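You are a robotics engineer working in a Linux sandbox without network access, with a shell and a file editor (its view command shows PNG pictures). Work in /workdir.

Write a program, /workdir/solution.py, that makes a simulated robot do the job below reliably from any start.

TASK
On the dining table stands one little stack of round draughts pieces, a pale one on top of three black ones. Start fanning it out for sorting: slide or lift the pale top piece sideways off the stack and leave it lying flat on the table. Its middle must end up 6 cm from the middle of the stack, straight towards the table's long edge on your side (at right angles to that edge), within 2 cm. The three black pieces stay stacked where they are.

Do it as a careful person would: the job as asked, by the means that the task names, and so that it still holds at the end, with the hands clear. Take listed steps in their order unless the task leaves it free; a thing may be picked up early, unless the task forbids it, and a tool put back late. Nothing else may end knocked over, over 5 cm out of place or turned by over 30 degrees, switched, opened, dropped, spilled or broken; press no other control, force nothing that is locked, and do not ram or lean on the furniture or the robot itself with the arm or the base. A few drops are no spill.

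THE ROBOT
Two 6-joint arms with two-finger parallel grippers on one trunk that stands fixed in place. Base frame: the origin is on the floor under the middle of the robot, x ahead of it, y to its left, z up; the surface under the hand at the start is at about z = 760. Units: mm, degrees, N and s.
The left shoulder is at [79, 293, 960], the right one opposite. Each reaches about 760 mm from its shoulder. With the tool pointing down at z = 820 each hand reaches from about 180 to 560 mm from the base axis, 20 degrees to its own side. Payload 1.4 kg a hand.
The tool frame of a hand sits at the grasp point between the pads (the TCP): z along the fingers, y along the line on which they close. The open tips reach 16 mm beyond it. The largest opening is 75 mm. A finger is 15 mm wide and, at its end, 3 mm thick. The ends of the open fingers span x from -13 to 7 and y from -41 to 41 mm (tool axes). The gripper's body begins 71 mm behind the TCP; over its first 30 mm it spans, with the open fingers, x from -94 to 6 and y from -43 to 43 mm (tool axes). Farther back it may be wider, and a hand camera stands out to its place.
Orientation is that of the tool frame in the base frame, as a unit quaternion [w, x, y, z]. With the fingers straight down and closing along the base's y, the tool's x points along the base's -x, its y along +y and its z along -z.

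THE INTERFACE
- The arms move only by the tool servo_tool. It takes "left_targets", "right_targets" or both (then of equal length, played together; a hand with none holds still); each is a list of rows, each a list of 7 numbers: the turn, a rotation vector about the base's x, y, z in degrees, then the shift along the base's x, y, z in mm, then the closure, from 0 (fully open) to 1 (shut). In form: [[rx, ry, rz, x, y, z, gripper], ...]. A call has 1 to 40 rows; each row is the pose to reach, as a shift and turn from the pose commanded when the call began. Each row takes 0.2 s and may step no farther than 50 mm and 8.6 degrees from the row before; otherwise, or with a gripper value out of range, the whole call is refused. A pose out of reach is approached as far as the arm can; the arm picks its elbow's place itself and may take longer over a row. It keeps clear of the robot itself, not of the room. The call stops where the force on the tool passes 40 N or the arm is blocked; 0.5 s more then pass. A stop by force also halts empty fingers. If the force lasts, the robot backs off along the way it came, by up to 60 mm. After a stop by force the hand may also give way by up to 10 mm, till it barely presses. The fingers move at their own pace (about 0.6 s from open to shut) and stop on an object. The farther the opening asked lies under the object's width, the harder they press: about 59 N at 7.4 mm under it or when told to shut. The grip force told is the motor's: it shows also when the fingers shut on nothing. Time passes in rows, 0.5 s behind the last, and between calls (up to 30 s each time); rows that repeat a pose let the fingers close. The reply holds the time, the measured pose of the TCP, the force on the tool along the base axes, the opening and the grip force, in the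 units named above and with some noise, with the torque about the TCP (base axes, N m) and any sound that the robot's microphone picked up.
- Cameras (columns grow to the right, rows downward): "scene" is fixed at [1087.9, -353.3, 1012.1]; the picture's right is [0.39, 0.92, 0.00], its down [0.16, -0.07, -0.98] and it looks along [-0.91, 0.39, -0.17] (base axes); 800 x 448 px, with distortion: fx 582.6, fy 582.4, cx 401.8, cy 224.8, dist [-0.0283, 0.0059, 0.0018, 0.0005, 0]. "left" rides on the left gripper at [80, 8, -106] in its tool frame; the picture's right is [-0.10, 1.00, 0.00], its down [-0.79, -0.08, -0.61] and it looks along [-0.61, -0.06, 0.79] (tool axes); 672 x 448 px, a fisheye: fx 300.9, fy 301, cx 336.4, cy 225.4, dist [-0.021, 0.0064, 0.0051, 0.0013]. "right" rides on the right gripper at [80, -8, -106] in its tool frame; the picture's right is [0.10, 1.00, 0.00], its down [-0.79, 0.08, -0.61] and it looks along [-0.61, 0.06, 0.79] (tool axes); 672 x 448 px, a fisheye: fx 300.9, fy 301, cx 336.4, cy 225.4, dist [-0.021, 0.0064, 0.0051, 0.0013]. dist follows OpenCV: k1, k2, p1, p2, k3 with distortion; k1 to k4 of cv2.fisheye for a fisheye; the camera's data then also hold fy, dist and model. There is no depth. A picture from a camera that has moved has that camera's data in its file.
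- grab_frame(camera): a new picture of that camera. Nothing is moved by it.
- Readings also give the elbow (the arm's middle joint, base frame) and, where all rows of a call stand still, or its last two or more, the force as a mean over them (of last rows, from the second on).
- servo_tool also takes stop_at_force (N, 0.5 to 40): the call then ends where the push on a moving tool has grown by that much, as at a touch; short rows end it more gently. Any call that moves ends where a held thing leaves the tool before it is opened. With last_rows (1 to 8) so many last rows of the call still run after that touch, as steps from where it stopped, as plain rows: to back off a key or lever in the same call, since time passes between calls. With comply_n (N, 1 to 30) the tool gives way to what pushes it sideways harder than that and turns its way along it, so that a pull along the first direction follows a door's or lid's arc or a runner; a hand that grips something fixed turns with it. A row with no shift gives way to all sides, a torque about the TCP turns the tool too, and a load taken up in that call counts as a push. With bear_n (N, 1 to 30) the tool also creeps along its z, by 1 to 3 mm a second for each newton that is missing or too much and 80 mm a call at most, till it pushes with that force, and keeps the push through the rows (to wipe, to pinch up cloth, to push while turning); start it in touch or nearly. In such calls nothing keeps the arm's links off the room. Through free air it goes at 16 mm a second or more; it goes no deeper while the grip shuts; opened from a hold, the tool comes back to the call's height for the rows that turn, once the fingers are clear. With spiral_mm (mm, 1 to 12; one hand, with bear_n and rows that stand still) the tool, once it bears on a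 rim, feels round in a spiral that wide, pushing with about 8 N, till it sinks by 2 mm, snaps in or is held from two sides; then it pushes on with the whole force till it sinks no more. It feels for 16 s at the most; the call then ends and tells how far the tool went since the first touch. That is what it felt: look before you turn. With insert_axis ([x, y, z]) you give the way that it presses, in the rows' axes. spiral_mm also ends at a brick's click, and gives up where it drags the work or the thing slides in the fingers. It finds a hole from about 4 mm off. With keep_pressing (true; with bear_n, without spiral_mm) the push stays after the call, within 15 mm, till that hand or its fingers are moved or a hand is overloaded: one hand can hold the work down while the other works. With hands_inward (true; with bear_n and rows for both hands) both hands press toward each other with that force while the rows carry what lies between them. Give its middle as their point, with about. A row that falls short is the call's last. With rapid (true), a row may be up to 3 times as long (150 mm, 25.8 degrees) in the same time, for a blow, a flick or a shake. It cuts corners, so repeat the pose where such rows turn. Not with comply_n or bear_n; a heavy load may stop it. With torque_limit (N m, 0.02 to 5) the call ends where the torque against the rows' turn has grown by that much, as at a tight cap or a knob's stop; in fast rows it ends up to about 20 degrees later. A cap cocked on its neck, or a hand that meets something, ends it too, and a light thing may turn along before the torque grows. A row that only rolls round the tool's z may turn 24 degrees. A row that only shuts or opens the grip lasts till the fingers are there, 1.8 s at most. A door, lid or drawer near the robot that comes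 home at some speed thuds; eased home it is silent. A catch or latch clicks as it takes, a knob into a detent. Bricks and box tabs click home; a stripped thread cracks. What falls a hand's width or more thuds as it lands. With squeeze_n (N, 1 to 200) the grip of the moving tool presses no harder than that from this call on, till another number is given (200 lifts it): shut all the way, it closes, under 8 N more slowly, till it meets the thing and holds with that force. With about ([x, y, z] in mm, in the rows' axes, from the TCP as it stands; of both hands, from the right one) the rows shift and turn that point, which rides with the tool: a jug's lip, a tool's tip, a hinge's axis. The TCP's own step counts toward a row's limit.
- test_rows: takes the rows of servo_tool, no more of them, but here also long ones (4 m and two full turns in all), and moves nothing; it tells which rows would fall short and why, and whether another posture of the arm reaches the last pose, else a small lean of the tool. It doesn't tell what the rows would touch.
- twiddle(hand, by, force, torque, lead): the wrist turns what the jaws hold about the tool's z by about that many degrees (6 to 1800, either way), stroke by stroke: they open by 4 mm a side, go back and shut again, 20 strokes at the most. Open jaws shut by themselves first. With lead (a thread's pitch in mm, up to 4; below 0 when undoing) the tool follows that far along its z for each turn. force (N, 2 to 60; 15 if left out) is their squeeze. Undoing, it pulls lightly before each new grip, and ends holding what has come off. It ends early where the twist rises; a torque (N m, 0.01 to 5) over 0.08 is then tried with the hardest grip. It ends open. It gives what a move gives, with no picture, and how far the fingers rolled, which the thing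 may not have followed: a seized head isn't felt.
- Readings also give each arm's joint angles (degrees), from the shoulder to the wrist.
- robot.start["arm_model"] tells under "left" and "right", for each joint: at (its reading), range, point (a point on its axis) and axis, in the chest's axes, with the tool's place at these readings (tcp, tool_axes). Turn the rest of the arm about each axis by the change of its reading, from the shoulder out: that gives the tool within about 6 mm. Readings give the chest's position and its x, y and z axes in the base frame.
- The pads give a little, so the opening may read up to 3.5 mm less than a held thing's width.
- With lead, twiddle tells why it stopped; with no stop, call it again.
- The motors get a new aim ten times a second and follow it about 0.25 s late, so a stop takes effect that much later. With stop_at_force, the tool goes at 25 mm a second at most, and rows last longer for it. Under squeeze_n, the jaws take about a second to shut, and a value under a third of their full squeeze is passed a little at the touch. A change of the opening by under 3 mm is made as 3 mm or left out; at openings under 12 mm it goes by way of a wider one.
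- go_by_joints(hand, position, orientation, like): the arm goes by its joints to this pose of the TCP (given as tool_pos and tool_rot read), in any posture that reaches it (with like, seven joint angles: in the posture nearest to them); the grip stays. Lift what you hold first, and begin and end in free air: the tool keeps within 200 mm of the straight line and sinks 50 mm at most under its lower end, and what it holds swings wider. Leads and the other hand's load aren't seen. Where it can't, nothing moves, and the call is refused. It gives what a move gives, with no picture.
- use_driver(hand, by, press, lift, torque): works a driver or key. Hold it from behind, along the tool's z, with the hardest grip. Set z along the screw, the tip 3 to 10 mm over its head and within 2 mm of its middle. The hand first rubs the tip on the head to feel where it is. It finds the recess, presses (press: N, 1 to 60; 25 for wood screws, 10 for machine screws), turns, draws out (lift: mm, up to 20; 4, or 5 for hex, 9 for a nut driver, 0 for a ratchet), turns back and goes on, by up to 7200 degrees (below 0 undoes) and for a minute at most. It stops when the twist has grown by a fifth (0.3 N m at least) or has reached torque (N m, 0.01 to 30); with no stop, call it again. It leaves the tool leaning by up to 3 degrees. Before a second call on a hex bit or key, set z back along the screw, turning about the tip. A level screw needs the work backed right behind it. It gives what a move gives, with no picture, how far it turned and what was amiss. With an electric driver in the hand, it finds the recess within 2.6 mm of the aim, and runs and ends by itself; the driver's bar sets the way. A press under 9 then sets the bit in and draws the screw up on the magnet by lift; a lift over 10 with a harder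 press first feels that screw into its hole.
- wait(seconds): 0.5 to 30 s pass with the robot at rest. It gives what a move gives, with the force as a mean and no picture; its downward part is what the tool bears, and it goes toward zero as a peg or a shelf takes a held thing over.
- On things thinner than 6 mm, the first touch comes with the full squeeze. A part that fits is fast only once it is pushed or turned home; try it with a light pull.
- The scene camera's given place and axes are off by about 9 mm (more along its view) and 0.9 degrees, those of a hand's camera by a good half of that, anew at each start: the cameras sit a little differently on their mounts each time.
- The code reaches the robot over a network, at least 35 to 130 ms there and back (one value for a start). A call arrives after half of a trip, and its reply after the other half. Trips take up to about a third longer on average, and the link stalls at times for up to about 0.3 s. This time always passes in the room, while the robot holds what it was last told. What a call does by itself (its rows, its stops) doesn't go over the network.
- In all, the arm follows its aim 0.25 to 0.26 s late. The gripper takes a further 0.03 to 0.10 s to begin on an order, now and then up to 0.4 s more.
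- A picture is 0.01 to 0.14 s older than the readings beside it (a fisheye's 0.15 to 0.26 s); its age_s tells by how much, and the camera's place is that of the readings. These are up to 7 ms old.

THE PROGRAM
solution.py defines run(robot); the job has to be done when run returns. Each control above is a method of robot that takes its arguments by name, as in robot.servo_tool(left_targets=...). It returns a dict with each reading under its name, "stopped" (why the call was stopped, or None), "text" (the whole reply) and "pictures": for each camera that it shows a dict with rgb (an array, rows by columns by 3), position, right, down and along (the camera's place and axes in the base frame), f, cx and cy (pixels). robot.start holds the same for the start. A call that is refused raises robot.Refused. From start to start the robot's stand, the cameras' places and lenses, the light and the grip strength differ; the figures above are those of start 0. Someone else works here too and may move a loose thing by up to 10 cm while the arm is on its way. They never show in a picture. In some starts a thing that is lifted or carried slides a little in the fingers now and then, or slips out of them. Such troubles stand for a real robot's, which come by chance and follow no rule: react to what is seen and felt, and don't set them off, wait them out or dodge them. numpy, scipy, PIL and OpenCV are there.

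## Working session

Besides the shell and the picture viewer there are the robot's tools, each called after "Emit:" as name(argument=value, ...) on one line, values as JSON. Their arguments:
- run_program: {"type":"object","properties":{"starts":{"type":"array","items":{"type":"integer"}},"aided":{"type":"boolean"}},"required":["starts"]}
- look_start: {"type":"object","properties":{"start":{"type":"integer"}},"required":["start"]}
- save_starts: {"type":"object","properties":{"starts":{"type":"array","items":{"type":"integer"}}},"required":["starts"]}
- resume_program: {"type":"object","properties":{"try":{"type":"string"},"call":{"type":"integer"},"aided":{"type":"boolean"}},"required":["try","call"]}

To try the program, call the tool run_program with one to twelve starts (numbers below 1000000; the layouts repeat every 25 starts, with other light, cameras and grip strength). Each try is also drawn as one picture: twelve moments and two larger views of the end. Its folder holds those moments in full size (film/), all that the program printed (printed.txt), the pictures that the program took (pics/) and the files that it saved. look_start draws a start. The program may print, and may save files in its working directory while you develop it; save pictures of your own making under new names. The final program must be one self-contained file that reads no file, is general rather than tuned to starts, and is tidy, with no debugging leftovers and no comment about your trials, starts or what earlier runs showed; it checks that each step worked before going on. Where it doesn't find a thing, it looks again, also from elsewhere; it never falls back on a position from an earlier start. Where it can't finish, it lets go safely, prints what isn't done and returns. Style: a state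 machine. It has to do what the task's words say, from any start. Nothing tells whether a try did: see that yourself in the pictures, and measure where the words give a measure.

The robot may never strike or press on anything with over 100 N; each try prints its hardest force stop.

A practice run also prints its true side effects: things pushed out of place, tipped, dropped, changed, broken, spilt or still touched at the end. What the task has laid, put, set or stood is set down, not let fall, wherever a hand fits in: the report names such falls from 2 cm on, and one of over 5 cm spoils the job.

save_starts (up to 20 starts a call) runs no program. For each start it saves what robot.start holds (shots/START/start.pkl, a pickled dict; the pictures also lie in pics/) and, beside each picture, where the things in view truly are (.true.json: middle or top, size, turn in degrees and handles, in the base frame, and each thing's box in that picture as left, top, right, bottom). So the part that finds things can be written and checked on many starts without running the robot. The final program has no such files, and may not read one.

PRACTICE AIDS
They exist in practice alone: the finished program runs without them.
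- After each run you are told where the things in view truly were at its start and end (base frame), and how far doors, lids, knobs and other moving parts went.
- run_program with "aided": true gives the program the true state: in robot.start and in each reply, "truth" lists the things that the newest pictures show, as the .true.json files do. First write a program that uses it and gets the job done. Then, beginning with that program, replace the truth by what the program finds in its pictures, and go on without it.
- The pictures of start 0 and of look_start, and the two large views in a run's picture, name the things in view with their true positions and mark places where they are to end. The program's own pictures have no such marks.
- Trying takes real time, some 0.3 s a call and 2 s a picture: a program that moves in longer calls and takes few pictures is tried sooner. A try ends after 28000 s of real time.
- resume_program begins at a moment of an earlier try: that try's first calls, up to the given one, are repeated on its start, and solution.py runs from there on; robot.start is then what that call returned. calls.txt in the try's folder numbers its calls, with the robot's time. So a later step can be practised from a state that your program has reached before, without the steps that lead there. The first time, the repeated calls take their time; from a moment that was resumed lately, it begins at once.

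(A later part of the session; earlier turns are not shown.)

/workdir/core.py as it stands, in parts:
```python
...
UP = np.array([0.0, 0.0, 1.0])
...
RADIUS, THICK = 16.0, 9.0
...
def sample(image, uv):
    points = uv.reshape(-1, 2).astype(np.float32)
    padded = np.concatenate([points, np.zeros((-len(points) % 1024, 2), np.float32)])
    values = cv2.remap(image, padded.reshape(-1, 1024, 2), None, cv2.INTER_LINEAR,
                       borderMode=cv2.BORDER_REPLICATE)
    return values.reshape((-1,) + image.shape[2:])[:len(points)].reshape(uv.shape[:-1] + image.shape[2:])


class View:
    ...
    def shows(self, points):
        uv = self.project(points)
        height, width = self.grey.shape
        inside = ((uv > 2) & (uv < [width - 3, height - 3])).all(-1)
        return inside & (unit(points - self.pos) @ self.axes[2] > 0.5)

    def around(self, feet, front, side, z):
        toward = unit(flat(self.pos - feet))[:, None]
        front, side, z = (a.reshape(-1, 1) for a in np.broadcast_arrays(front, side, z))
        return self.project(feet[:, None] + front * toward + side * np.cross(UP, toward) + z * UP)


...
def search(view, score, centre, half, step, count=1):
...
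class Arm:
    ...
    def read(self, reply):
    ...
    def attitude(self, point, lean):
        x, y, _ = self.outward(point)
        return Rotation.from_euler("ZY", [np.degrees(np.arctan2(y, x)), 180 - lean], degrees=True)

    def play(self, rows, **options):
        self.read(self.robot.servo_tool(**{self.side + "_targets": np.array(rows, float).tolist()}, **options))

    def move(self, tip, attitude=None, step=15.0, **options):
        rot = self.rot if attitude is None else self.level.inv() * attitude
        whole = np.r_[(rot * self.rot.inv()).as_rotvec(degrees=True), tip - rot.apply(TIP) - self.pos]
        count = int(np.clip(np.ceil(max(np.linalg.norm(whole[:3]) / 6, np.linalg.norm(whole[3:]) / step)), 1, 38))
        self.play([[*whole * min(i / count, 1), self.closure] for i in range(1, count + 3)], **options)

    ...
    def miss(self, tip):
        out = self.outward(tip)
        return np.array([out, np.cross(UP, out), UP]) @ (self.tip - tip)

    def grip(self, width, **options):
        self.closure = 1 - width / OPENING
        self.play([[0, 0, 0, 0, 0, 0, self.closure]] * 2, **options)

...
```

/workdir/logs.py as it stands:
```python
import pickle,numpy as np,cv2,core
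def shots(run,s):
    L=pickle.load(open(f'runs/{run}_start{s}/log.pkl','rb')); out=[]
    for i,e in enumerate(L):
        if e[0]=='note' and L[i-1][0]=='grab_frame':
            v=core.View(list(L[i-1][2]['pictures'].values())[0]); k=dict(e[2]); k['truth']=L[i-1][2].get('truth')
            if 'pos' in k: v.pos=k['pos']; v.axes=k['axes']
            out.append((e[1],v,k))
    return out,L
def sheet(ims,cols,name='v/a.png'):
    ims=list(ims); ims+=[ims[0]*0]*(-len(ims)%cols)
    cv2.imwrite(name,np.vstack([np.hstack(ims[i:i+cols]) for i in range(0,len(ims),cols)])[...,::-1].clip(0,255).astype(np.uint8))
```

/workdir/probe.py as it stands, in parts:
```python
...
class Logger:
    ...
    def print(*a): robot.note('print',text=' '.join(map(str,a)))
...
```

View /workdir/v/a.png

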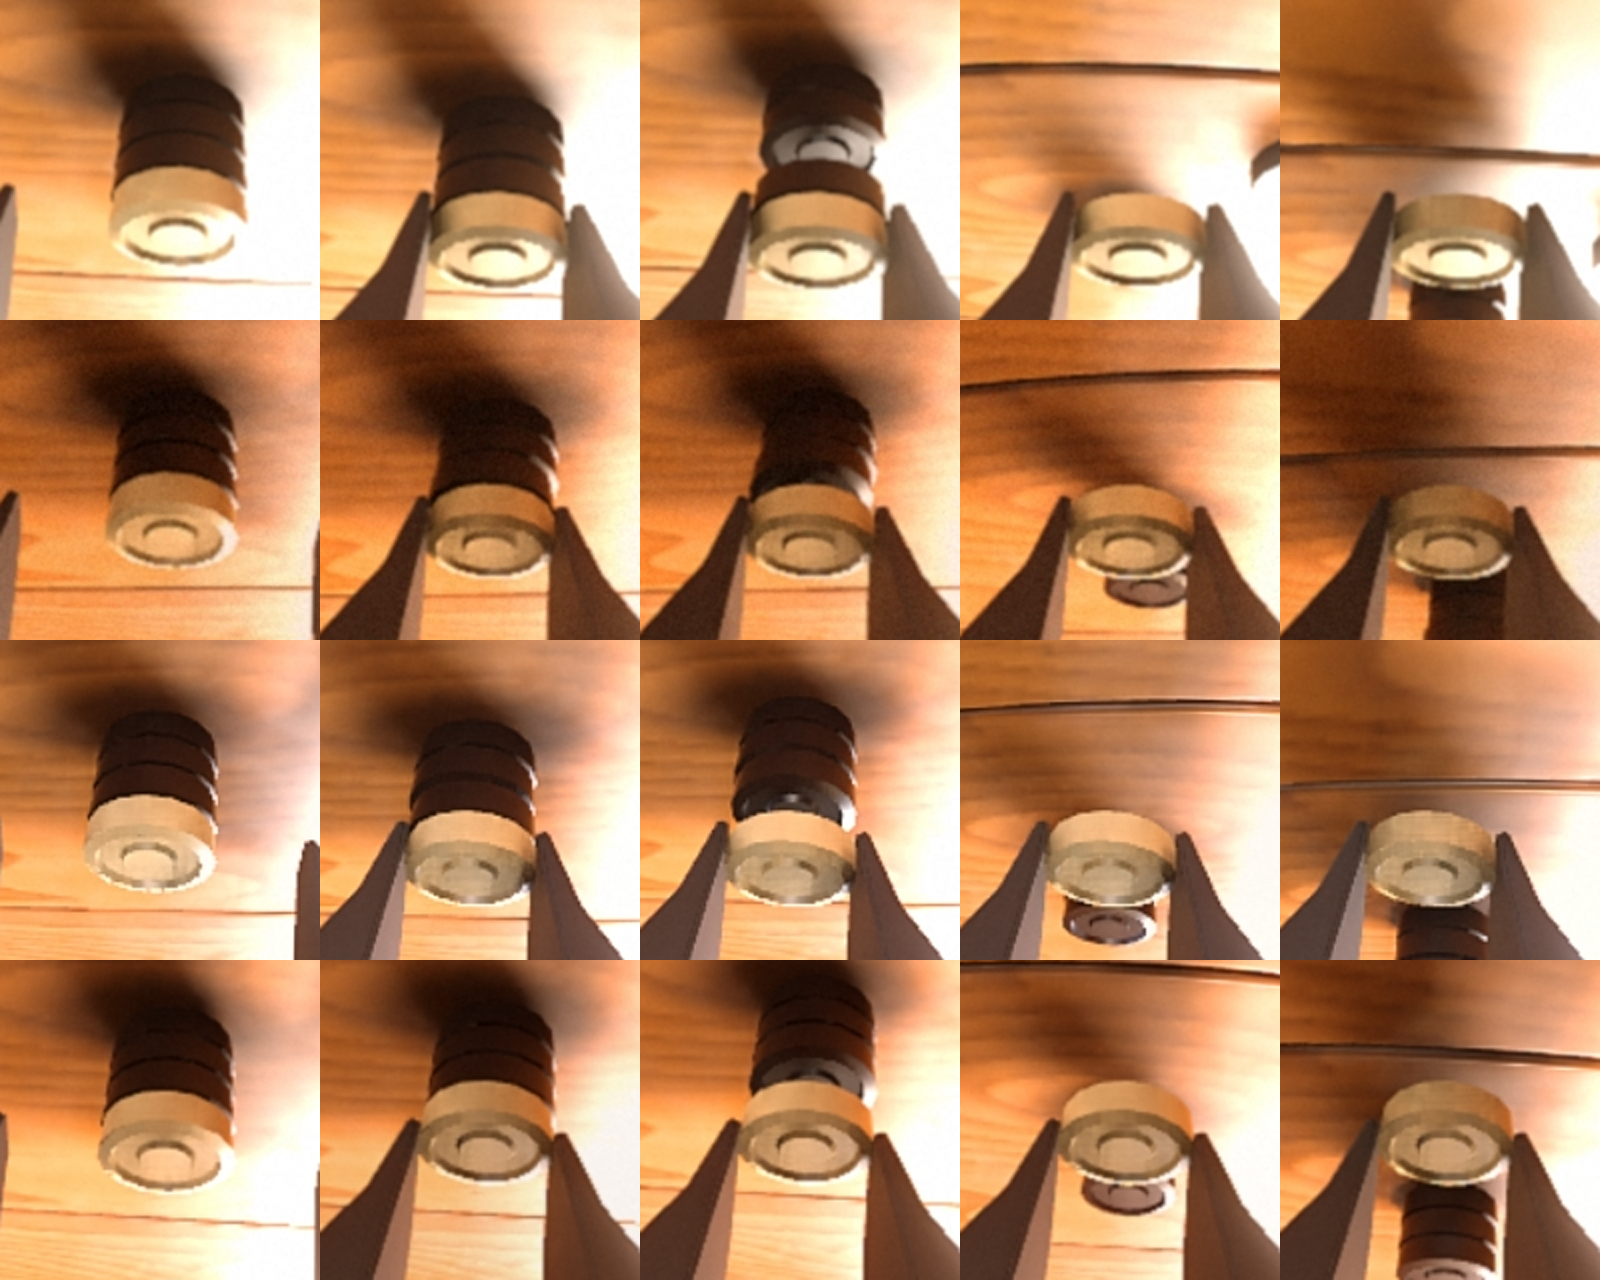

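```bash
cd /workdir && python - <<'E'
from logs import *
np.set_printoptions(precision=1,suppress=True,linewidth=200)
for s in (9,12,13,6,2,8):
    S,L=shots('008',s); print('start',s); rows=[]
    for e in L:
        if e[0]=='servo_tool' and 'right_targets' in e[1]:
            j=np.array(e[2]['right_joint angles']); p=np.array(e[2]['right_tool_pos']); r=np.array(e[1]['right_targets'][-1])
            if rows or 1:
                try: rows.append((r[6],'%5.1f'%e[2]['time'],r[3:],(p-pp),(j-prev)[[0,1,3,4,5]],np.array(e[2]['right_wrist_force']),np.array(e[2]['right_wrist_torque'])*10))
                except NameError: pass
            prev=j; pp=p
    k=[i for i,r in enumerate(rows) if r[0]==1]
    for r in rows[k[0]-2:k[0]+2]+rows[k[-1]:k[-1]+2]: print('  ',*r[1:])
print(L[-4][2].get('text','')[:0]); print([e for e in L if e[0]=='servo_tool' and 'squeeze_n' in e[1]][0][2]['text'])
E
```

```text
start 9
    13.2 [ 17.8  10.  -41.4   0. ] [ 20.9  13.4 -36.1] [ -0.8   4.4   2.  -10.6  -2.2] [-3.9 -1.6  0.7] [-0.6 -0.2  0. ]
    15.3 [ -4.5  -2.1 -24.1   0. ] [ -3.8  -1.7 -23.6] [-0.3  2.   1.6 -2.4 -1. ] [-0.3 -0.3  2.6] [-0.7  0.3 -0.2]
    19.7 [0. 0. 0. 1.] [-0.9 -1.7 -4.5] [-0.2  0.5 -0.1  0.2 -0.3] [-4.6 -2.9  1.4] [ 0.2 -0.3 -0.2]
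    20.7 [0. 0. 0. 1.] [0. 0. 0.] [0. 0. 0. 0. 0.] [-4.7 -3.2  1.1] [ 0.4 -0.2 -0.1]
    36.5 [-0.3 -0.6 -4.   1. ] [ 0.5 -0.6 -0.2] [-0.1  0.1  0.  -0.1  0. ] [-0.3 -0.9  6.2] [-0.5  1.2  0.1]
    37.8 [0.  0.  0.  0.3] [1.8 0.5 0.2] [ 0.   0.   0.1 -0.6  0.1] [-0.8 -0.5  5. ] [-0.7  1.5  0.1]
start 12
    13.7 [ 11.6  12.6 -38.7   0. ] [ 14.9  12.6 -35.2] [ 0.4  4.3  1.3 -8.2  0.7] [-3.3 -1.7  1.5] [-0.2  0.8  0.5]
    16.0 [ -4.   -0.7 -23.4   0. ] [ -2.8   0.5 -23.2] [ 0.2  1.   3.5 -4.9  0.1] [1.4 0.1 1.7] [-0.4  0.4  0.5]
    20.3 [0. 0. 0. 1.] [-0.3  0.7 -2.6] [ 0.2  0.3  0.2 -0.4  0.3] [2.8 1.4 0. ] [ 0.1 -0.1  0.4]
    21.4 [0. 0. 0. 1.] [ 0.1 -0.2 -0.2] [-0.1  0.1  0.   0.   0. ] [-1.2 -0.6  0.3] [ 0.2 -0.4  0.1]
    35.0 [ 0.8  0.5 -4.   1. ] [ 1.2  1.  -0.2] [ 0.   0.1  0.  -0.4  0. ] [-4.  -1.8  3.8] [0.  0.7 0.5]
    36.8 [0.  0.  0.  0.3] [ 2.8 -3.2  1.3] [-0.3 -0.1  0.   0.1  0.6] [ 0.3 -0.3  0.8] [-0.5 -0.1  0.1]
start 13
    25.9 [-2.2  1.1  3.4  0. ] [-1.7 -0.3  2.6] [ 0.   0.  -0.7  1.2 -0.1] [-0.7 -1.3 -1.7] [ 0.1 -0.1  0. ]
    27.1 [-0.5  1.4  0.8  0. ] [-0.3  1.1  0.8] [ 0.   0.  -0.1  0.1 -0.1] [-0.1 -1.7 -1.9] [-0.1 -0.1  0.4]
    31.4 [0. 0. 0. 1.] [-0.1  1.7  3.4] [ 0.1  0.  -0.8  0.8 -0.3] [-1.4 -2.  -0.6] [ 0.1 -0.3  0.1]
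    32.4 [0. 0. 0. 1.] [0.  0.1 0.1] [0. 0. 0. 0. 0.] [-2.  -1.9 -0.2] [-0.2 -0.1  0.2]
    46.7 [ 0.7  0.5 -4.   1. ] [ 2.5  2.4 -0.3] [ 0.   0.2 -0.2 -0.5  0. ] [-2.7 -2.5  2.2] [-0.5  0.7  0. ]
    48.8 [0.  0.  0.  0.3] [-0.2  0.1  0.4] [0. 0. 0. 0. 0.] [0.1 0.5 0.5] [ 0.1 -0.3  0.2]
start 6
    22.6 [ 0.4 -0.4 -1.4  0. ] [ 2.6  1.  -0.4] [-0.1  0.1  0.1 -0.9 -0.2] [1.6 1.1 0.6] [-0.6 -0.2 -0.1]
    23.8 [-2.2 -1.4 -1.   0. ] [-1.6 -0.9 -1.1] [0.  0.  0.2 0.2 0.1] [-0.3 -0.1  0.6] [ 0.2  0.3 -0.1]
    28.0 [0. 0. 0. 1.] [-1.  -1.1 -1.8] [-0.1  0.   0.3 -0.1 -0.3] [-1.5 -0.8  1.7] [0.3 0.2 0.1]
    28.9 [0. 0. 0. 1.] [0. 0. 0.] [0. 0. 0. 0. 0.] [-1.4 -0.9  0.6] [ 0.2  0.3 -0.1]
    43.8 [ 0.3  0.3 -4.   1. ] [-0.1  0.  -0.5] [ 0.   0.   0.1 -0.1  0. ] [-0.8  0.1  6.2] [-0.8  1.9  0.4]
    45.0 [0.  0.  0.  0.3] [ 4.2 -5.8  0.9] [-0.4 -0.1 -0.1  0.1  1.2] [-3.3 -3.1  5.4] [-0.2  1.3  0.8]
start 2
    24.5 [-0.5 -0.7 -2.3  0. ] [ 0.1 -0.1 -0.1] [0. 0. 0. 0. 0.] [ 1.   1.3 -2.4] [ 0.1 -0.1 -0.3]
    25.7 [-0.6 -0.6 -2.2  0. ] [-0.3 -0.5 -0.2] [ 0.   0.   0.   0.1 -0.2] [-0.6  0.1 -1.3] [-0.1 -0.5 -0.3]
    30.2 [0. 0. 0. 1.] [0.5 0.  1.9] [ 0.   0.  -0.4  0.6  0.1] [-2.6 -1.4  0.5] [ 0.2 -0.5 -0.2]
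    31.3 [0. 0. 0. 1.] [0. 0. 0.] [0. 0. 0. 0. 0.] [-1.7 -1.1  0.2] [ 0.1 -0.1  0.1]
    48.0 [-0.7 -0.4 -4.   1. ] [-0.1  0.2 -0.4] [ 0.   0.   0.1 -0.2  0. ] [0.5 0.5 5.7] [-0.8  0.5  0.2]
    49.7 [0.  0.  0.  0.3] [0.1 0.2 0.6] [0.1 0.  0.  0.1 0. ] [-0.2 -0.1  1.2] [-0.1  0.1  0. ]
start 8
    13.4 [ 29.2  21.2 -35.6   0. ] [ 27.4  20.4 -38.2] [ -0.4  15.9 -20.5  10.1  -0.9] [-5.8 -3.8  0. ] [ 0.  -0.3 -0.5]
    15.4 [  1.3   0.7 -14.2   0. ] [  2.2   0.2 -13.3] [-0.3  3.  -2.7  1.2 -0.7] [-5.2 -3.8 -0.8] [ 0.  -0.1 -0.4]
    19.7 [0. 0. 0. 1.] [ 0.8  0.  -0.5] [-0.2  0.5 -0.9  0.7 -0.4] [-3.  -1.9  1.1] [-0.6  0.  -0.3]
    20.8 [0. 0. 0. 1.] [0. 0. 0.] [0.  0.1 0.  0.  0. ] [-2.4 -0.8  1.9] [-0.1 -0.2 -0.2]
    37.7 [-0.1  0.2 -4.   1. ] [-0.3  0.5 -0.2] [0.1 0.1 0.  0.  0. ] [-3.8 -2.2  4.8] [-0.1  0.5  0. ]
    39.1 [0.  0.  0.  0.3] [-0.2  0.9 -0.3] [ 0.   0.1 -0.2  0.1 -0.2] [-3.4 -2.8  5.1] [ 0.  -1.2  0.1]

time: 19.7
left_tool_pos: [283.3, 382.6, 990.6]
left_tool_rot: [0.002, -0.176, 0.984, 0.002]
left_wrist_force: [-0.9, -0.5, -1.0]
left_mean force: [-1.41, -1.06, -0.66]
left_wrist_torque: [0.03, 0.02, 0.05]
left_grip_width: 75.0
left_finger_force: 0.0
left_joint angles: [-20.1, 2.0, 0.0, 100.1, 77.7, 90.2, 0.2]
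left_elbow: [86.8, 310.1, 1223.9]
right_tool_pos: [462.3, 33.7, 800.4]
right_tool_rot: [0.147, -0.343, 0.923, 0.09]
right_wrist_force: [-3.0, -1.9, 1.1]
right_mean force: [-3.1, -1.91, 0.69]
right_wrist_torque: [-0.06, 0.0, -0.03]
right_grip_width: 30.9
right_finger_force: 14.8
right_joint angles: [38.4, 56.5, 0.0, 62.0, 42.1, 85.5, -1.6]
right_elbow: [248.0, -151.0, 1106.0]
right joints allow a turn about the tool's z of: [120.0, -120.0]
chest position: [-0.1, -0.0, 959.9]
chest axes: [[1.0, 0.0, 0.0], [0.0, 1.0, 0.0], [0.0, 0.0, 1.0]]
```

```bash
cd /workdir && python - <<'E'
from logs import *
np.set_printoptions(precision=1,suppress=True,linewidth=200)
for s in (9,12,13):
    S,L=shots('008',s); R=[e[2] for e in L if e[0]=='servo_tool']
    p=np.array([r['left_tool_pos'] for r in R]); print(s,[(r['time'],*(q-p[0]).round(1).tolist()) for r,q in list(zip(R,p))[:6]],(p[-1]-p[0]))
for s in range(2,14):
    S,L=shots('008',s); out=[]
    for i,e in enumerate(L):
        if e[0]=='servo_tool' and 'right_targets' in e[1]:
            p=np.array(e[2]['right_tool_pos']); r=np.array(e[1]['right_targets'][-1])
            if not r[:6].any(): out.append((round(r[6],1),round(e[2]['time']-t,1),(p-pp).round(1).tolist()))
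            pp=p; t=e[2]['time']
    print(s,out[0],out[-1])
E
head -30 runs/008_start9/calls.txt | cut -c1-200
```

```text
9 [(3.6, 0.0, 0.0, 0.0), (6.0, 0.1, 0.0, 0.1), (8.4, 0.2, 0.1, 0.2), (10.8, 0.3, 0.1, 0.2), (13.2, 0.3, 0.1, 0.3), (15.3, 0.4, 0.2, 0.4)] [0.7 0.4 1. ]
12 [(3.6, 0.0, 0.0, 0.0), (6.1, 0.0, 0.1, 0.1), (8.7, 0.1, 0.2, 0.1), (11.3, 0.1, 0.2, 0.1), (13.7, 0.2, 0.3, 0.2), (16.0, 0.2, 0.3, 0.2)] [0.7 0.7 0.7]
13 [(2.4, 0.0, 0.0, 0.0), (4.8, 0.0, 0.1, 0.2), (7.2, 0.1, 0.2, 0.3), (9.6, 0.1, 0.2, 0.4), (11.8, 0.2, 0.3, 0.5), (13.8, 0.5, 0.4, 0.4)] [0.7 0.5 1.5]
2 (np.float64(1.0), 4.5, [0.5, 0.0, 1.9]) (np.float64(0.0), 1.3, [0.3, -0.2, 0.1])
3 (np.float64(1.0), 4.1, [0.4, 0.2, 1.4]) (np.float64(0.0), 1.2, [0.2, 0.6, 1.2])
4 (np.float64(1.0), 4.2, [-0.1, -0.1, -0.2]) (np.float64(0.0), 1.1, [-0.4, 0.8, 0.5])
5 (np.float64(1.0), 4.3, [0.0, 0.0, 0.0]) (np.float64(0.0), 1.2, [1.5, 1.6, 2.5])
6 (np.float64(1.0), 4.2, [-1.0, -1.1, -1.8]) (np.float64(0.0), 1.2, [0.1, 1.2, 2.1])
7 (np.float64(1.0), 4.2, [-0.4, -0.3, 0.0]) (np.float64(0.0), 1.1, [0.5, 0.5, 1.3])
8 (np.float64(1.0), 4.3, [0.8, 0.0, -0.5]) (np.float64(0.0), 1.3, [0.4, -0.2, 0.4])
9 (np.float64(1.0), 4.4, [-0.9, -1.7, -4.5]) (np.float64(0.0), 1.2, [0.9, 0.1, 1.9])
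10 (np.float64(1.0), 4.2, [0.1, -0.1, 0.2]) (np.float64(0.0), 1.2, [-0.2, 0.4, 0.2])
11 (np.float64(1.0), 4.5, [-0.7, 0.7, 1.7]) (np.float64(0.0), 1.3, [-0.1, 0.3, 0.4])
12 (np.float64(1.0), 4.3, [-0.3, 0.7, -2.6]) (np.float64(0.0), 1.2, [0.1, 0.3, 1.0])
13 (np.float64(1.0), 4.3, [-0.1, 1.7, 3.4]) (np.float64(0.0), 1.2, [0.4, -0.2, 0.1])
1 3.6 s servo_tool
2 6.0 s servo_tool
3 6.1 s grab_frame
4 8.4 s servo_tool
5 8.5 s grab_frame
6 10.8 s servo_tool
7 10.9 s grab_frame
8 13.2 s servo_tool
9 13.2 s grab_frame
10 15.3 s servo_tool
11 15.4 s grab_frame
12 19.7 s servo_tool
13 20.7 s servo_tool
14 20.8 s grab_frame
15 20.9 s grab_frame
16 22.4 s servo_tool
17 23.8 s servo_tool
18 25.0 s servo_tool
19 25.1 s grab_frame
20 28.2 s servo_tool
21 28.3 s grab_frame
22 30.3 s servo_tool
23 31.7 s servo_tool
24 31.7 s grab_frame
25 33.3 s servo_tool
26 34.9 s servo_tool
27 36.5 s servo_tool
28 36.6 s grab_frame
29 37.8 s servo_tool
30 37.8 s grab_frame
```

```bash
cd /workdir && sed -n '1,/^def probe/p' probe.py | head -n -1 > wrap.py && cat > p2.py <<'E'
def probe(robot):
    import time
    np.set_printoptions(precision=1,suppress=True)
    L,A=Arm(robot,'left'),Arm(robot,'right')
    p=np.array([280,380,975.]); L.move(p,L.attitude(p,0),25)
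    p=np.array([450,30,840.]); att=A.attitude(p,25); A.move(p+40*UP,att,25)
    def wait(): A.read(robot.wait(seconds=3))
    def rows(): A.play([[0]*6+[A.closure]]*12)
    def sleep(): time.sleep(3); A.play([[0]*6+[A.closure]])
    def fing(): A.grip(45 if A.width>60 else 75)
    def sq(): A.grip(45 if A.width>60 else 75,squeeze_n=15)
    for seq in [(wait,rows,fing,fing,fing),(rows,wait,fing,fing,fing),(sleep,wait,fing,fing,fing),(fing,fing,fing,wait),(sq,sq,sq,wait)]:
      for sg in (1,-1):
        A.move(p+sg*25*UP,att,10); A.move(p,att,5); out=[str(sg),str(A.miss(p))]
        for f in seq:
            t=A.tip.copy(); f(); out.append(f.__name__+str(A.miss(t)))
        print(*out)
E
cat core.py wrap.py p2.py > solution.py; python -c "import solution"
```

```text
(no output)
```

Emit:
run_program(starts=[9,13], aided=true)

```text
start 9: the program ran to its end; ended at 136 s after 68 calls; force stops 0; side effects: none; picture: runs/009_start9/film.png
truly, at the start (base frame, mm): pale draughts piece middle [495.0, 14.0, 791.0], turned -135.0 degrees; dining table top [453.0, -42.0, 760.0], turned -135.0 degrees; dark draughts piece middle [495.0, 14.0, 782.0], turned -135.0 degrees; lighter trigger middle [303.0, 286.0, 789.0], slid to -0.0 (shut 0.0, open 4.0); dark draughts piece middle [495.0, 14.0, 773.0], turned -135.0 degrees; dark draughts piece middle [495.0, 14.0, 764.0], turned -135.0 degrees; long gas lighter middle [326.0, 270.0, 772.0], turned -35.0 degrees; three-two domino middle [136.0, 316.0, 764.0], turned -120.0 degrees; double-one domino middle [171.0, 378.0, 764.0], turned 134.0 degrees; five-one domino middle [116.0, 353.0, 764.0], turned -134.0 degrees; double-five domino middle [204.0, 440.0, 764.0], turned 121.0 degrees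; double-three domino middle [123.0, 411.0, 764.0], turned -85.0 degrees; three-one domino middle [159.0, 438.0, 764.0], turned 102.0 degrees
truly, at the end (base frame, mm): pale draughts piece middle [495.0, 14.0, 791.0], turned -135.0 degrees; dining table top [453.0, -42.0, 760.0], turned -135.0 degrees; dark draughts piece middle [495.0, 14.0, 782.0], turned -135.0 degrees; dark draughts piece middle [495.0, 14.0, 773.0], turned -135.0 degrees; dark draughts piece middle [495.0, 14.0, 764.0], turned -135.0 degrees; lighter trigger middle [303.0, 286.0, 789.0], slid to -0.0 (shut 0.0, open 4.0); long gas lighter middle [326.0, 270.0, 772.0], turned -35.0 degrees; double-five domino middle [204.0, 440.0, 764.0], turned 121.0 degrees; double-one domino middle [171.0, 378.0, 764.0], turned 134.0 degrees; three-one domino middle [159.0, 438.0, 764.0], turned 102.0 degrees; pale draughts piece middle [345.0, 536.0, 776.0], turned 139.0 degrees; two-one domino middle [189.0, 504.0, 764.0], turned 116.0 degrees; three-two domino middle [136.0, 316.0, 764.0], turned -120.0 degrees; double-three domino middle [123.0, 411.0, 764.0], turned -85.0 degrees; five-one domino middle [116.0, 353.0, 764.0], turned -134.0 degrees; one-blank domino middle [150.0, 502.0, 764.0], turned 107.0 degrees
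truly, parts that move: lighter trigger slides from 0 (shut) to 4 (open) mm: -0 at the start, -0 to -0 on the way, -0 at the end
1 [ 0.4  0.2 -1.2] wait[-0.2  0.1 -0.4] rows[-0.4  0.1 -0.2] fing[-0.1  0.1 -0.7] fing[-0.1  0.1 -0.1] fing[-0.  0. -0.]
-1 [ -5.2   0.6 -18.7] wait[ 0.2 -0.   0.4] rows[0.1 0.  0.4] fing[-1.2  0.2  0.3] fing[1.5 0.1 1.7] fing[-0.3 -0.3  0.6]
1 [ 3.2  0.8 11.8] rows[-0.1 -0.  -0.2] wait[-0.1  0.1 -0.1] fing[-0.8 -0.3 -2. ] fing[-0.   0.3  0. ] fing[ 0.  -0.1  0. ]
-1 [ -2.7   0.4 -10.1] rows[0.2 0.  0.2] wait[0.2 0.1 0.2] fing[0.1 0.1 0. ] fing[0.1 0.1 0. ] fing[0.  0.  0.1]
1 [0.8 0.2 4.6] sleep[-0.1 -0.   0.1] wait[0. 0. 0.] fing[-0.   0.3  0. ] fing[0. 0. 0.] fing[-0.1 -0.1  0.1]
-1 [-3.5  0.1 -8. ] sleep[0.1 0.  0.1] wait[0.1 0.  0.1] fing[0.1 0.2 0. ] fing[ 0.9 -0.3  0.4] fing[-1. -0.  1.]
1 [ 1.4 -0.1  5. ] fing[ 0.5 -0.1 -1. ] fing[-1.6 -0.1 -2.4] fing[0.1 0.2 0. ] wait[ 0.1 -0.1  0.3]
-1 [-3.1 -0.3 -7.7] fing[ 0.5 -0.1  2.3] fing[ 0.1 -0.2  0.1] fing[0.1 0.5 0. ] wait[-0.2 -0.  -0.2]
1 [ 1.2 -0.1  3.3] sq[-0.5  0.6 -1.1] sq[0.  0.  0.1] sq[-0.1  0.1  0.1] wait[ 0.2 -0.   0.3]
-1 [-2.5  0.1 -6.5] sq[ 0.3 -0.1  1.9] sq[-0.4 -0.2  0.9] sq[-0.   0.1  0. ] wait[ 0.1  0.1 -0.1]

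start 13: the program ran to its end; ended at 138 s after 68 calls; force stops 0; side effects: none; picture: runs/009_start13/film.png
truly, at the start (base frame, mm): pale draughts piece middle [424.0, 85.0, 791.0], turned -135.0 degrees; dining table top [382.0, 28.0, 760.0], turned -135.0 degrees; dark draughts piece middle [424.0, 85.0, 782.0], turned -135.0 degrees; lighter trigger middle [233.0, 357.0, 789.0], slid to -0.0 (shut 0.0, open 4.0); dark draughts piece middle [424.0, 85.0, 773.0], turned -135.0 degrees; dark draughts piece middle [424.0, 85.0, 764.0], turned -135.0 degrees; long gas lighter middle [256.0, 341.0, 772.0], turned -35.0 degrees; bread roll middle [661.0, -272.0, 791.0]; double-one domino middle [100.0, 449.0, 764.0], turned 134.0 degrees; double-five domino middle [133.0, 510.0, 764.0], turned 121.0 degrees; three-one domino middle [88.0, 509.0, 764.0], turned 102.0 degrees; pale draughts piece middle [275.0, 607.0, 776.0], turned 139.0 degrees; bread tray middle [742.0, -276.0, 782.0], turned -45.0 degrees; tall candle middle [594.0, 566.0, 880.0], turned -135.0 degrees; lantern wick knob middle [712.0, 108.0, 782.0], turned to 0.0 degrees (shut 0.0, open 120.0); bread roll middle [781.0, -237.0, 791.0]
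truly, at the end (base frame, mm): pale draughts piece middle [424.0, 85.0, 791.0], turned -135.0 degrees; dining table top [382.0, 28.0, 760.0], turned -135.0 degrees; dark draughts piece middle [424.0, 85.0, 782.0], turned -135.0 degrees; dark draughts piece middle [424.0, 85.0, 773.0], turned -135.0 degrees; dark draughts piece middle [424.0, 85.0, 764.0], turned -135.0 degrees; lighter trigger middle [233.0, 357.0, 789.0], slid to -0.0 (shut 0.0, open 4.0); long gas lighter middle [256.0, 341.0, 772.0], turned -35.0 degrees; lantern wick knob middle [712.0, 108.0, 782.0], turned to 0.0 degrees (shut 0.0, open 120.0); double-one domino middle [100.0, 449.0, 764.0], turned 134.0 degrees; double-five domino middle [133.0, 510.0, 764.0], turned 121.0 degrees; pale draughts piece middle [275.0, 607.0, 776.0], turned 139.0 degrees; three-one domino middle [88.0, 509.0, 764.0], turned 102.0 degrees; two-one domino middle [118.0, 574.0, 764.0], turned 116.0 degrees; storm lantern middle [771.0, 148.0, 924.0], turned -55.0 degrees; storm lantern globe middle [770.0, 148.0, 881.0], slid to -0.0 (shut 0.0, open 40.0); pale draughts piece middle [271.0, 659.0, 776.0], turned -146.0 degrees
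truly, parts that move: lighter trigger slides from 0 (shut) to 4 (open) mm: -0 at the start, -0 to -0 on the way, -0 at the end; lantern wick knob turns from 0 (shut) to 120 (open) degrees: 0 at the start, 0 to 0 on the way, 0 at the end; storm lantern globe slides from 0 (shut) to 40 (open) mm: -0 at the start, -0 to -0 on the way, -0 at the end
1 [1.  1.8 0.2] wait[-0.2  0.2 -0.3] rows[-0.1  0.2 -0.2] fing[-0.1  0.8 -1. ] fing[ 0.1 -0.3 -0.1] fing[-0.1  0.1 -0. ]
-1 [ -3.9   0.8 -17.7] wait[ 0.1 -0.1  0.3] rows[-0.   0.1  0.2] fing[0.3 0.2 0.7] fing[ 0.3 -0.1  0.8] fing[-0.1  0.5 -0.5]
1 [ 2.9  0.3 12.6] rows[-0.1 -0.1 -0.1] wait[-0.1 -0.2 -0.1] fing[-0.2 -0.6 -0.1] fing[ 0.1  0.2 -0.1] fing[ 0.  -0.1  0. ]
-1 [ -7.7   0.6 -17.6] rows[ 0.2 -0.   0.4] wait[ 0.4 -0.2  0.5] fing[0.9 0.1 2.9] fing[0.7 0.1 0.9] fing[-0.  -0.4  0.1]
1 [ 1.7 -0.5  8.5] sleep[-0.2 -0.1  0. ] wait[-0.1 -0.1 -0.1] fing[-0.2  0.1 -1.7] fing[-0.1  0.7 -0.3] fing[0.2 0.8 0.6]
-1 [-0.5 -0.9 -5.5] sleep[ 0.2 -0.1  0.1] wait[ 0.2 -0.1  0. ] fing[-0.2  1.   0.2] fing[0. 0. 0.] fing[-0.   0.1  0. ]
1 [ 1.3 -0.2  3.8] fing[-0.3 -0.3 -0. ] fing[-0.   0.3  0. ] fing[ 0.4 -0.7  0.5] wait[0.1 0.4 0. ]
-1 [-2.1  0.2 -7. ] fing[ 0.1 -0.2  0.1] fing[0. 0. 0.] fing[0. 0. 0.] wait[0. 0. 0.]
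1 [1.1 0.1 4.2] sq[-1.  -0.1 -1.7] sq[0. 0. 0.] sq[0.1 0.1 0.2] wait[0.  0.  0.1]
-1 [-2.1  0.2 -7.6] sq[ 0.  -0.2  0.1] sq[ 0.1 -0.2  0.1] sq[-0.1  0.1  0. ] wait[0. 0. 0.]
```

```bash
cd /workdir && cat > lag.py <<'E'
from logs import *
from scipy.spatial.transform import Rotation as Rot
np.set_printoptions(precision=1,suppress=True,linewidth=200)
def pose(r,h='right'):
    q=r[h+'_tool_rot']; return np.array(r[h+'_tool_pos'],float), Rot.from_quat([*q[1:],q[0]])
def jac(m,q):
    R=Rot.identity(); t=np.zeros(3); P=[];A=[]
    for p,a,d in zip(np.array(m['point']),np.array(m['axis']),np.radians(np.array(q)-m['at'])):
        P.append(R.apply(p)+t); A.append(R.apply(a)); r=Rot.from_rotvec(a*d); t=t+R.apply(p-r.apply(p)); R=R*r
    tcp=R.apply(m['tcp'])+t
    return np.array([np.r_[a,np.radians(np.cross(a,tcp-p))] for p,a in zip(P,A)])[[0,1,3,4,5,6]].T
def track(run,s):
    S,L=shots(run,s); m=L[0][2]['arm_model']['right']; cp,cr=pose(L[0][2]); out=[]
    for e in L:
        if e[0]=='servo_tool' and 'right_targets' in e[1]:
            r=np.array(e[1]['right_targets'][-1]); cp=cp+r[3:6]; cr=Rot.from_rotvec(r[:3],degrees=True)*cr
            p,R=pose(e[2]); lag=np.r_[(R*cr.inv()).as_rotvec(degrees=True),p-cp]; J=jac(m,e[2]['right_joint angles'])
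            F=np.array(e[2].get('right_mean force',e[2]['right_wrist_force'])); T=np.array(e[2]['right_wrist_torque'])
            out.append((r,lag,np.linalg.solve(J,lag),F,J.T@np.r_[T,F/1000*57.3],p,e[2]))
    return out
if __name__=='__main__':
  for s in range(2,14):
    o=track('008',s); k=[i for i,x in enumerate(o) if x[0][6]==1]; c=k[0]; sel=o[3:k[-1]-3]
    Q=np.array([x[2] for x in sel]); Z=np.array([x[1][5] for x in sel]); T=np.array([x[4] for x in sel])
    fit=[np.polyfit(T[:,j],Q[:,j],1) for j in range(4)]
    print(s,'z lag %.1f..%.1f'%(Z.min(),Z.max()),'before/after close %.1f %.1f'%(o[c-1][1][5],o[c][1][5]),'lo',Q.min(0)[:5],'hi',Q.max(0)[:5],'zero',np.array([f[1] for f in fit]),'slope',np.array([f[0] for f in fit]))
E
python lag.py
```

```text
2 z lag -10.7..6.8 before/after close -4.1 -2.2 lo [ 0.  -0.9 -0.6 -0.3 -0.1] hi [0.2 1.2 0.6 0.8 0.3] zero [ 0.1  0.2 -0.   0.2] slope [-0.1  0.5  0.1  0.1]
3 z lag -12.5..5.6 before/after close -10.7 -9.3 lo [-0.1 -0.5 -0.8 -0.4 -0.3] hi [0.3 1.2 0.7 0.8 0.6] zero [ 0.   0.7  0.1 -0. ] slope [ 0.7  0.3  0.3 -0.3]
4 z lag -7.9..6.5 before/after close 5.3 5.1 lo [-0.1 -0.9 -0.3 -0.6 -0.4] hi [0.3 0.8 0.8 0.8 0.5] zero [ 0.1 -0.1  0.2 -0.1] slope [0.2 0.2 0.1 0.1]
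5 z lag -9.0..8.2 before/after close 3.5 3.5 lo [-0.2 -0.9 -1.1 -1.4 -0.5] hi [0.4 1.  0.8 0.9 0.6] zero [ 0.   0.  -0.1 -0. ] slope [ 0.5  0.2  0.2 -0. ]
6 z lag -7.2..9.1 before/after close 5.3 3.5 lo [-0.2 -0.6 -1.2 -0.5 -0.2] hi [0.4 1.  0.6 1.3 0.5] zero [ 0.1 -0.2 -0.4  0.5] slope [ 0.5  0.2  0.3 -0.2]
7 z lag -12.6..6.0 before/after close -7.7 -7.7 lo [-0.2 -0.4 -1.4 -0.2 -0.1] hi [0.3 1.5 0.3 1.1 0.3] zero [ 0.   0.9 -0.4  0.4] slope [ 0.6  0.2  0.1 -0. ]
8 z lag -6.0..7.2 before/after close 4.6 4.1 lo [-0.  -1.3 -0.3 -1.2 -0.8] hi [0.3 0.9 1.6 0.4 0.3] zero [ 0.  -0.3  0.1  0.1] slope [ 0.3 -0.2  0.4 -0.3]
9 z lag -6.7..8.1 before/after close 8.1 3.6 lo [ 0.1 -0.9 -0.7 -0.4 -0.1] hi [0.3 0.8 0.4 0.9 0.3] zero [ 0.1 -0.2 -0.1  0.2] slope [ 0.2  0.6  0.2 -0.2]
10 z lag -12.0..5.9 before/after close -6.7 -6.5 lo [-0.2 -0.8 -0.7 -0.5 -0.2] hi [0.2 1.2 0.7 0.6 0.3] zero [ 0.   0.4 -0.1  0.1] slope [ 0.4  0.3  0.3 -0. ]
11 z lag -12.5..8.6 before/after close -10.1 -8.4 lo [-0.  -0.8 -0.5 -0.4 -0.2] hi [0.3 1.1 0.7 0.6 0.5] zero [0.1 0.2 0.  0.1] slope [ 0.3  0.5  0.2 -0. ]
12 z lag -6.6..7.3 before/after close 7.3 4.7 lo [-0.3 -0.7 -0.5 -0.8 -0.5] hi [0.5 0.9 0.9 0.9 0.6] zero [ 0.1 -0.2  0.  -0. ] slope [ 1.5  0.2  0.2 -0.1]
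13 z lag -11.3..7.7 before/after close -7.6 -4.2 lo [-0.1 -0.9 -0.2 -0.5 -0.5] hi [0.4 1.2 0.7 0.5 0.5] zero [ 0.  -0.   0.2 -0.1] slope [0.4 0.6 0.1 0.1]
```

```bash
cd /workdir && python - <<'E'
from logs import *
ims=[]
for s in range(2,14):
    S,L=shots('008',s); D={t:v for t,v,k in S}
    ims+=[D[t].rgb[10:230,235:435] for t in ['c1','c2']]
sheet([cv2.resize(i,None,fx=1.3,fy=1.3,interpolation=cv2.INTER_CUBIC) for i in ims],6)
E
```

```text
(no output)
```

View /workdir/v/a.png

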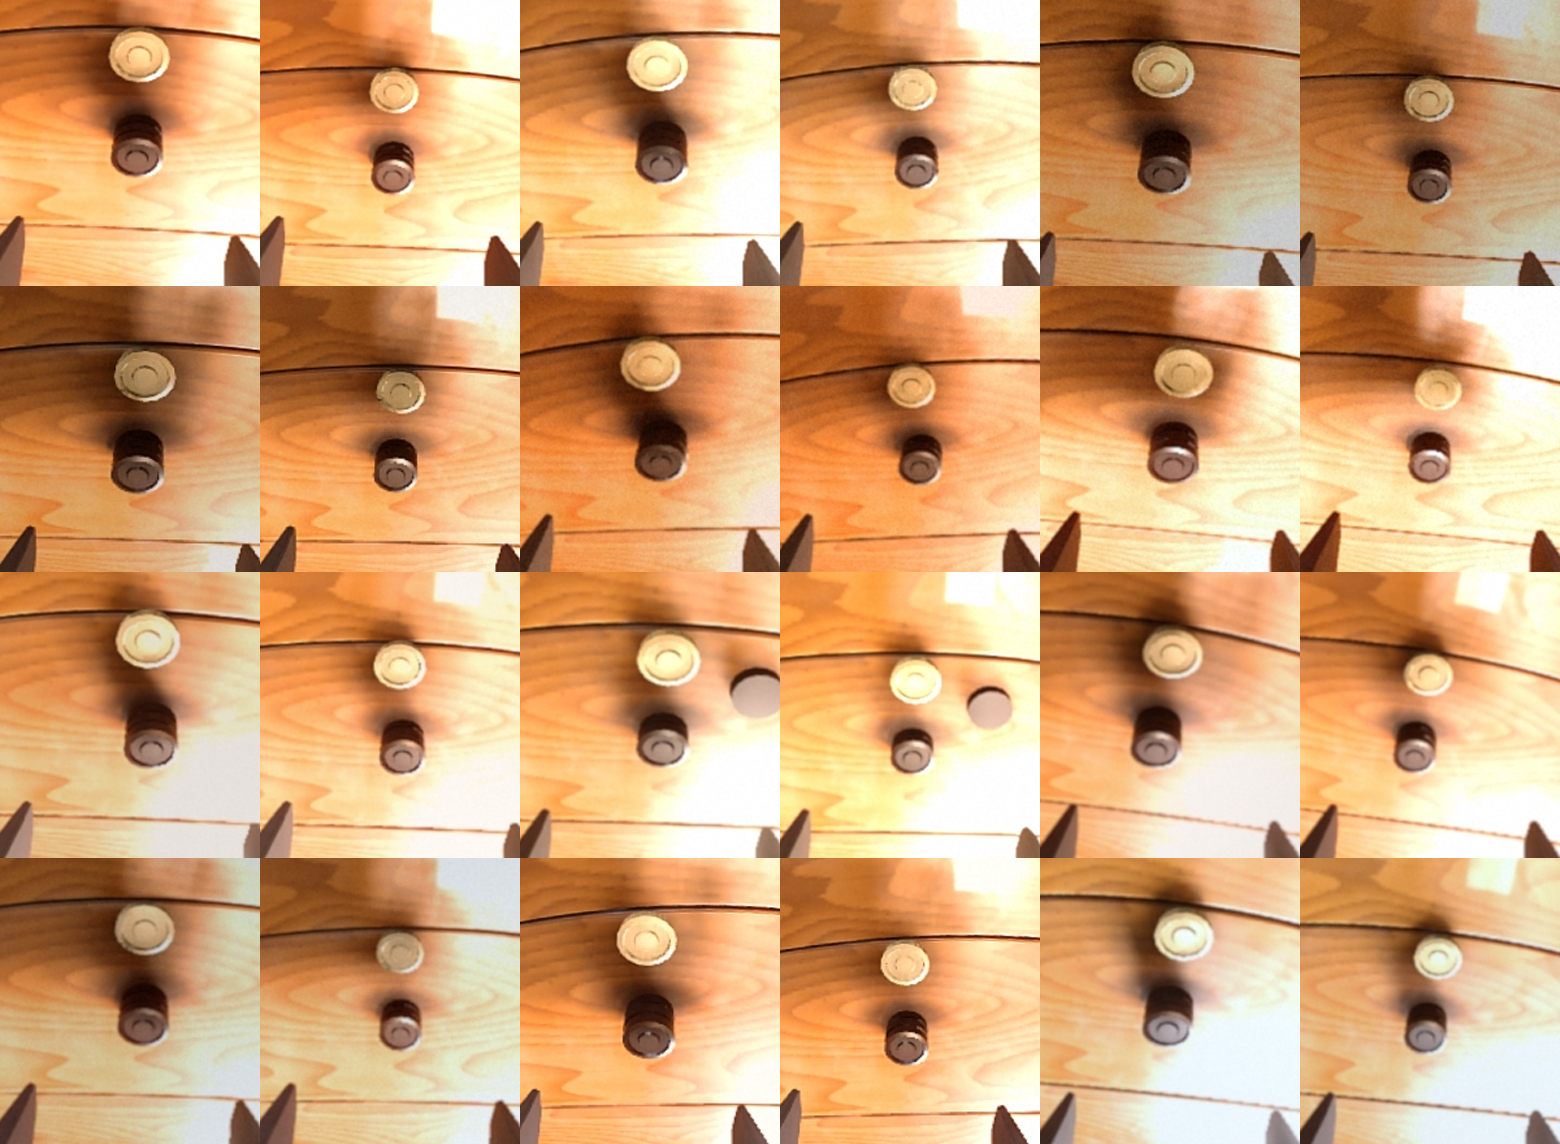

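```bash
cd /workdir && cat > pd.py <<'E'
from logs import *
from core import *
np.set_printoptions(precision=1,suppress=True,linewidth=200)
def piece_score(view, feet):
    angle = np.radians(np.arange(0, 360, 18))
    def ring(radius, z):
        return sample(view.tone, view.around(feet, radius * np.cos(angle), radius * np.sin(angle), z))
    outline = np.where(np.cos(angle) > 0.2, 0, THICK - 1)
    rim, face, close, wide = ring(14.2, THICK), ring(9.5, THICK), ring(18, outline), ring(22, outline)
    def apart(a, b):
        return np.tanh(np.linalg.norm(a - b, axis=-1) / 0.25)
    edge = (apart(rim, close) - 0.6 * apart(close, wide)).mean(1)
    even = apart(face, face.mean(1, keepdims=True)).mean(1)
    red, green, blue = face.mean(1).T
    ground = np.median(wide, 1)
    dull = np.maximum(ground[:, 1] - green - 0.1, 0) + 2 * np.maximum(red - green - 0.25, 0)
    return np.where(view.shows(feet), edge - 0.5 * even - 2 * dull, -1)
def dark_score(view, feet):
    def at(front, side, z):
        return sample(view.log, view.around(feet, front, side, z))
    angle = np.radians(np.arange(90, 271, 18))
    front, side = np.cos(angle), np.sin(angle)
    back = at(17.7 * front, 17.7 * side, 26) - np.minimum(at(14.5 * front, 14.5 * side, 26), at(12 * front, 12 * side, 26))
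    beside = at(0, [[-18], [18]], [12, 17, 22]) - at(0, [[-14], [14]], [12, 17, 22])
    angle = np.radians([-45, -20, 0, 20, 45])[:, None]
    body = at(RADIUS * np.cos(angle), RADIUS * np.sin(angle), [5, 13, 21]).mean(1)
    dark = at(0, [-22, 22], 22).mean(1) - body
    return np.minimum(np.tanh(np.c_[back, beside] / 0.5).mean(1), dark)
if __name__=='__main__':
  import time
  for s in range(0,14):
    S,L=shots('008' if s>1 else '007',s); D={t:(v,k) for t,v,k in S}; line='%2d'%s
    tr=D['c1'][1]['truth']; foot=D['c1'][1]['foot']
    dk=np.array([t['centre'] for t in tr if t['name'].startswith('dark dr') and t['centre'][2]<766 and t['centre'][0]>400 and t['centre'][1]<200][-1])
    pl=np.array([t['centre'] for t in tr if t['name'].startswith('pale') and t['centre'][2]<766][0]); P=foot+pl-dk
    for t in ['up','c1','c2']:
        v=D[t][0]; v.tone=np.log(cv2.GaussianBlur(v.rgb,(0,0),.7)+25); t0=time.time()
        f=search(v,piece_score,foot+[-30,-30,0],130,2,2); a=search(v,piece_score,f[0][1],3,.5)[0]; dt=time.time()-t0
        b=search(v,dark_score,foot,20,.5)[0]
        line+=' | %.2f (%.2f) %-11s %.2f %-11s'%(a[0],f[1][0],(a[1]-P)[:2],b[0],(b[1]-foot)[:2])
    print(line,'%.2f'%dt)
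E
python pd.py
```

```text
 0 | 0.65 (0.26) [-2.5  1.5] 0.81 [-1.  6.]   | 0.66 (0.17) [-4. -1.]   0.89 [-5.5  1. ] | 0.29 (0.25) [56.5 81.5] 0.26 [-19.5 -17.5] 0.15
 1 | 0.38 (0.27) [ 0.5 -1. ] 0.76 [1.5 5. ]   | 0.48 (0.23) [-1.5 -2.5] 0.87 [-1.5 -2. ] | 0.39 (0.27) [14.5 12.5] 0.88 [16.5 18. ] 0.15
 2 | 0.48 (0.30) [-1.  1.]   0.87 [0.5 1.5]   | 0.42 (0.24) [-3.  0.]   0.88 [-2.5 -0.5] | 0.51 (0.34) [-3.  -0.5] 0.81 [-2.5 -0.5] 0.13
 3 | 0.55 (0.27) [-1.5  0. ] 0.83 [0.5 2. ]   | 0.52 (0.28) [-2.5 -1.5] 0.90 [-2.5 -1. ] | 0.57 (0.28) [-3.5 -2. ] 0.85 [-4.  -1.5] 0.14
 4 | 0.43 (0.29) [-1.   1.5] 0.85 [-4.  7.]   | 0.47 (0.27) [-0.5 -1.5] 0.89 [-3.  1.]   | 0.55 (0.38) [-3.5 -1. ] 0.85 [-7.   1.5] 0.14
 5 | 0.45 (0.28) [-0.5 -0.5] 0.91 [-1.5  2.5] | 0.46 (0.26) [-0.5 -1. ] 0.92 [-1.   0.5] | 0.57 (0.39) [-1.  -1.5] 0.90 [-1.5  0.5] 0.15
 6 | 0.38 (0.21) [-1.5  2.5] 0.83 [-2.   4.5] | 0.37 (0.22) [-1.5 -1.5] 0.88 [-3.  -2.5] | 0.42 (0.26) [-4.5 -2.5] 0.82 [-6.5 -3.5] 0.14
 7 | 0.45 (0.37) [-1.   0.5] 0.87 [0.5 2. ]   | 0.41 (0.26) [-1.5 -1.5] 0.88 [-0.5 -0.5] | 0.41 (0.27) [-0.5 -1.5] 0.79 [-0.5  0. ] 0.14
 8 | 0.38 (0.29) [-1.  -1.5] 0.74 [2.  2.5]   | 0.46 (0.26) [-2.  -0.5] 0.84 [0.5 0. ]   | 0.53 (0.40) [-0.5  0. ] 0.79 [2.  0.5]   0.14
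 9 | 0.40 (0.33) [ 0.  -1.5] 0.64 [-11.5 -14.5] | 0.54 (0.27) [-4.   0.5] 0.79 [-7.5 -9.5] | 0.61 (0.31) [-2. -2.]   0.71 [ -5.  -11.5] 0.13
10 | 0.28 (0.28) [-50.  38.] 0.73 [ 1.  -0.5] | 0.44 (0.26) [-3.  -2.5] 0.82 [ 0.  -5.5] | 0.56 (0.43) [-1. -5.]   0.76 [ 1. -8.]   0.13
11 | 0.57 (0.31) [-1.5  0.5] 0.83 [-2.   2.5] | 0.42 (0.27) [-2. -2.]   0.87 [-4.5 -0.5] | 0.52 (0.28) [-4.5 -1. ] 0.77 [-7.  -0.5] 0.13
12 | 0.63 (0.29) [1.  0.5]   0.82 [5.5 4.5]   | 0.54 (0.29) [-1.  0.]   0.90 [1.5 0.5]   | 0.60 (0.28) [-0.5 -1. ] 0.87 [ 1. -1.]   0.13
13 | 0.38 (0.29) [-1.  -3.5] 0.71 [0. 0.]     | 0.48 (0.28) [-1.5 -3.5] 0.79 [-1.5 -3.5] | 0.55 (0.48) [-3.5 -4. ] 0.79 [-4.  -4.5] 0.13
```

```bash
cd /workdir && cat > pd2.py <<'E'
from pd import *
items=[]
for s in range(0,14):
    S,L=shots('008' if s>1 else '007',s); D={t:(v,k) for t,v,k in S}
    tr=D['c1'][1]['truth']; foot=D['c1'][1]['foot']
    dk=np.array([t['centre'] for t in tr if t['name'].startswith('dark dr') and t['centre'][2]<766 and t['centre'][0]>400 and t['centre'][1]<200][-1])
    pl=np.array([t['centre'] for t in tr if t['name'].startswith('pale') and t['centre'][2]<766][0]); P=foot+pl-dk
    for t in ['c1','c2'][:1+(s>1)]:
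        v=D[t][0]; v.tone=np.log(cv2.GaussianBlur(v.rgb,(0,0),.7)+25); items.append((s,t,v,foot,P))
if __name__=='__main__':
  ims=[]
  for s,t,v,foot,P in items:
    f=search(v,piece_score,foot+[-30,-30,0],130,2,3); im=v.rgb.astype(np.uint8).copy(); a=np.radians(np.arange(0,360,15))
    for k,(sc,p) in enumerate(f):
        for q in v.around(p[None],16*np.cos(a),16*np.sin(a),8)[0]: cv2.circle(im,tuple(q.round().astype(int)),1,[(0,255,0),(0,0,255),(0,200,255)][k],-1)
    if t=='c2': ims.append(im[:300,136:536])
  sheet(ims,4)
E
mv pd.py pdet.py; sed -i 's/from pd import/from pdet import/' pd2.py; python pd2.py
```

```text
(no output)
```

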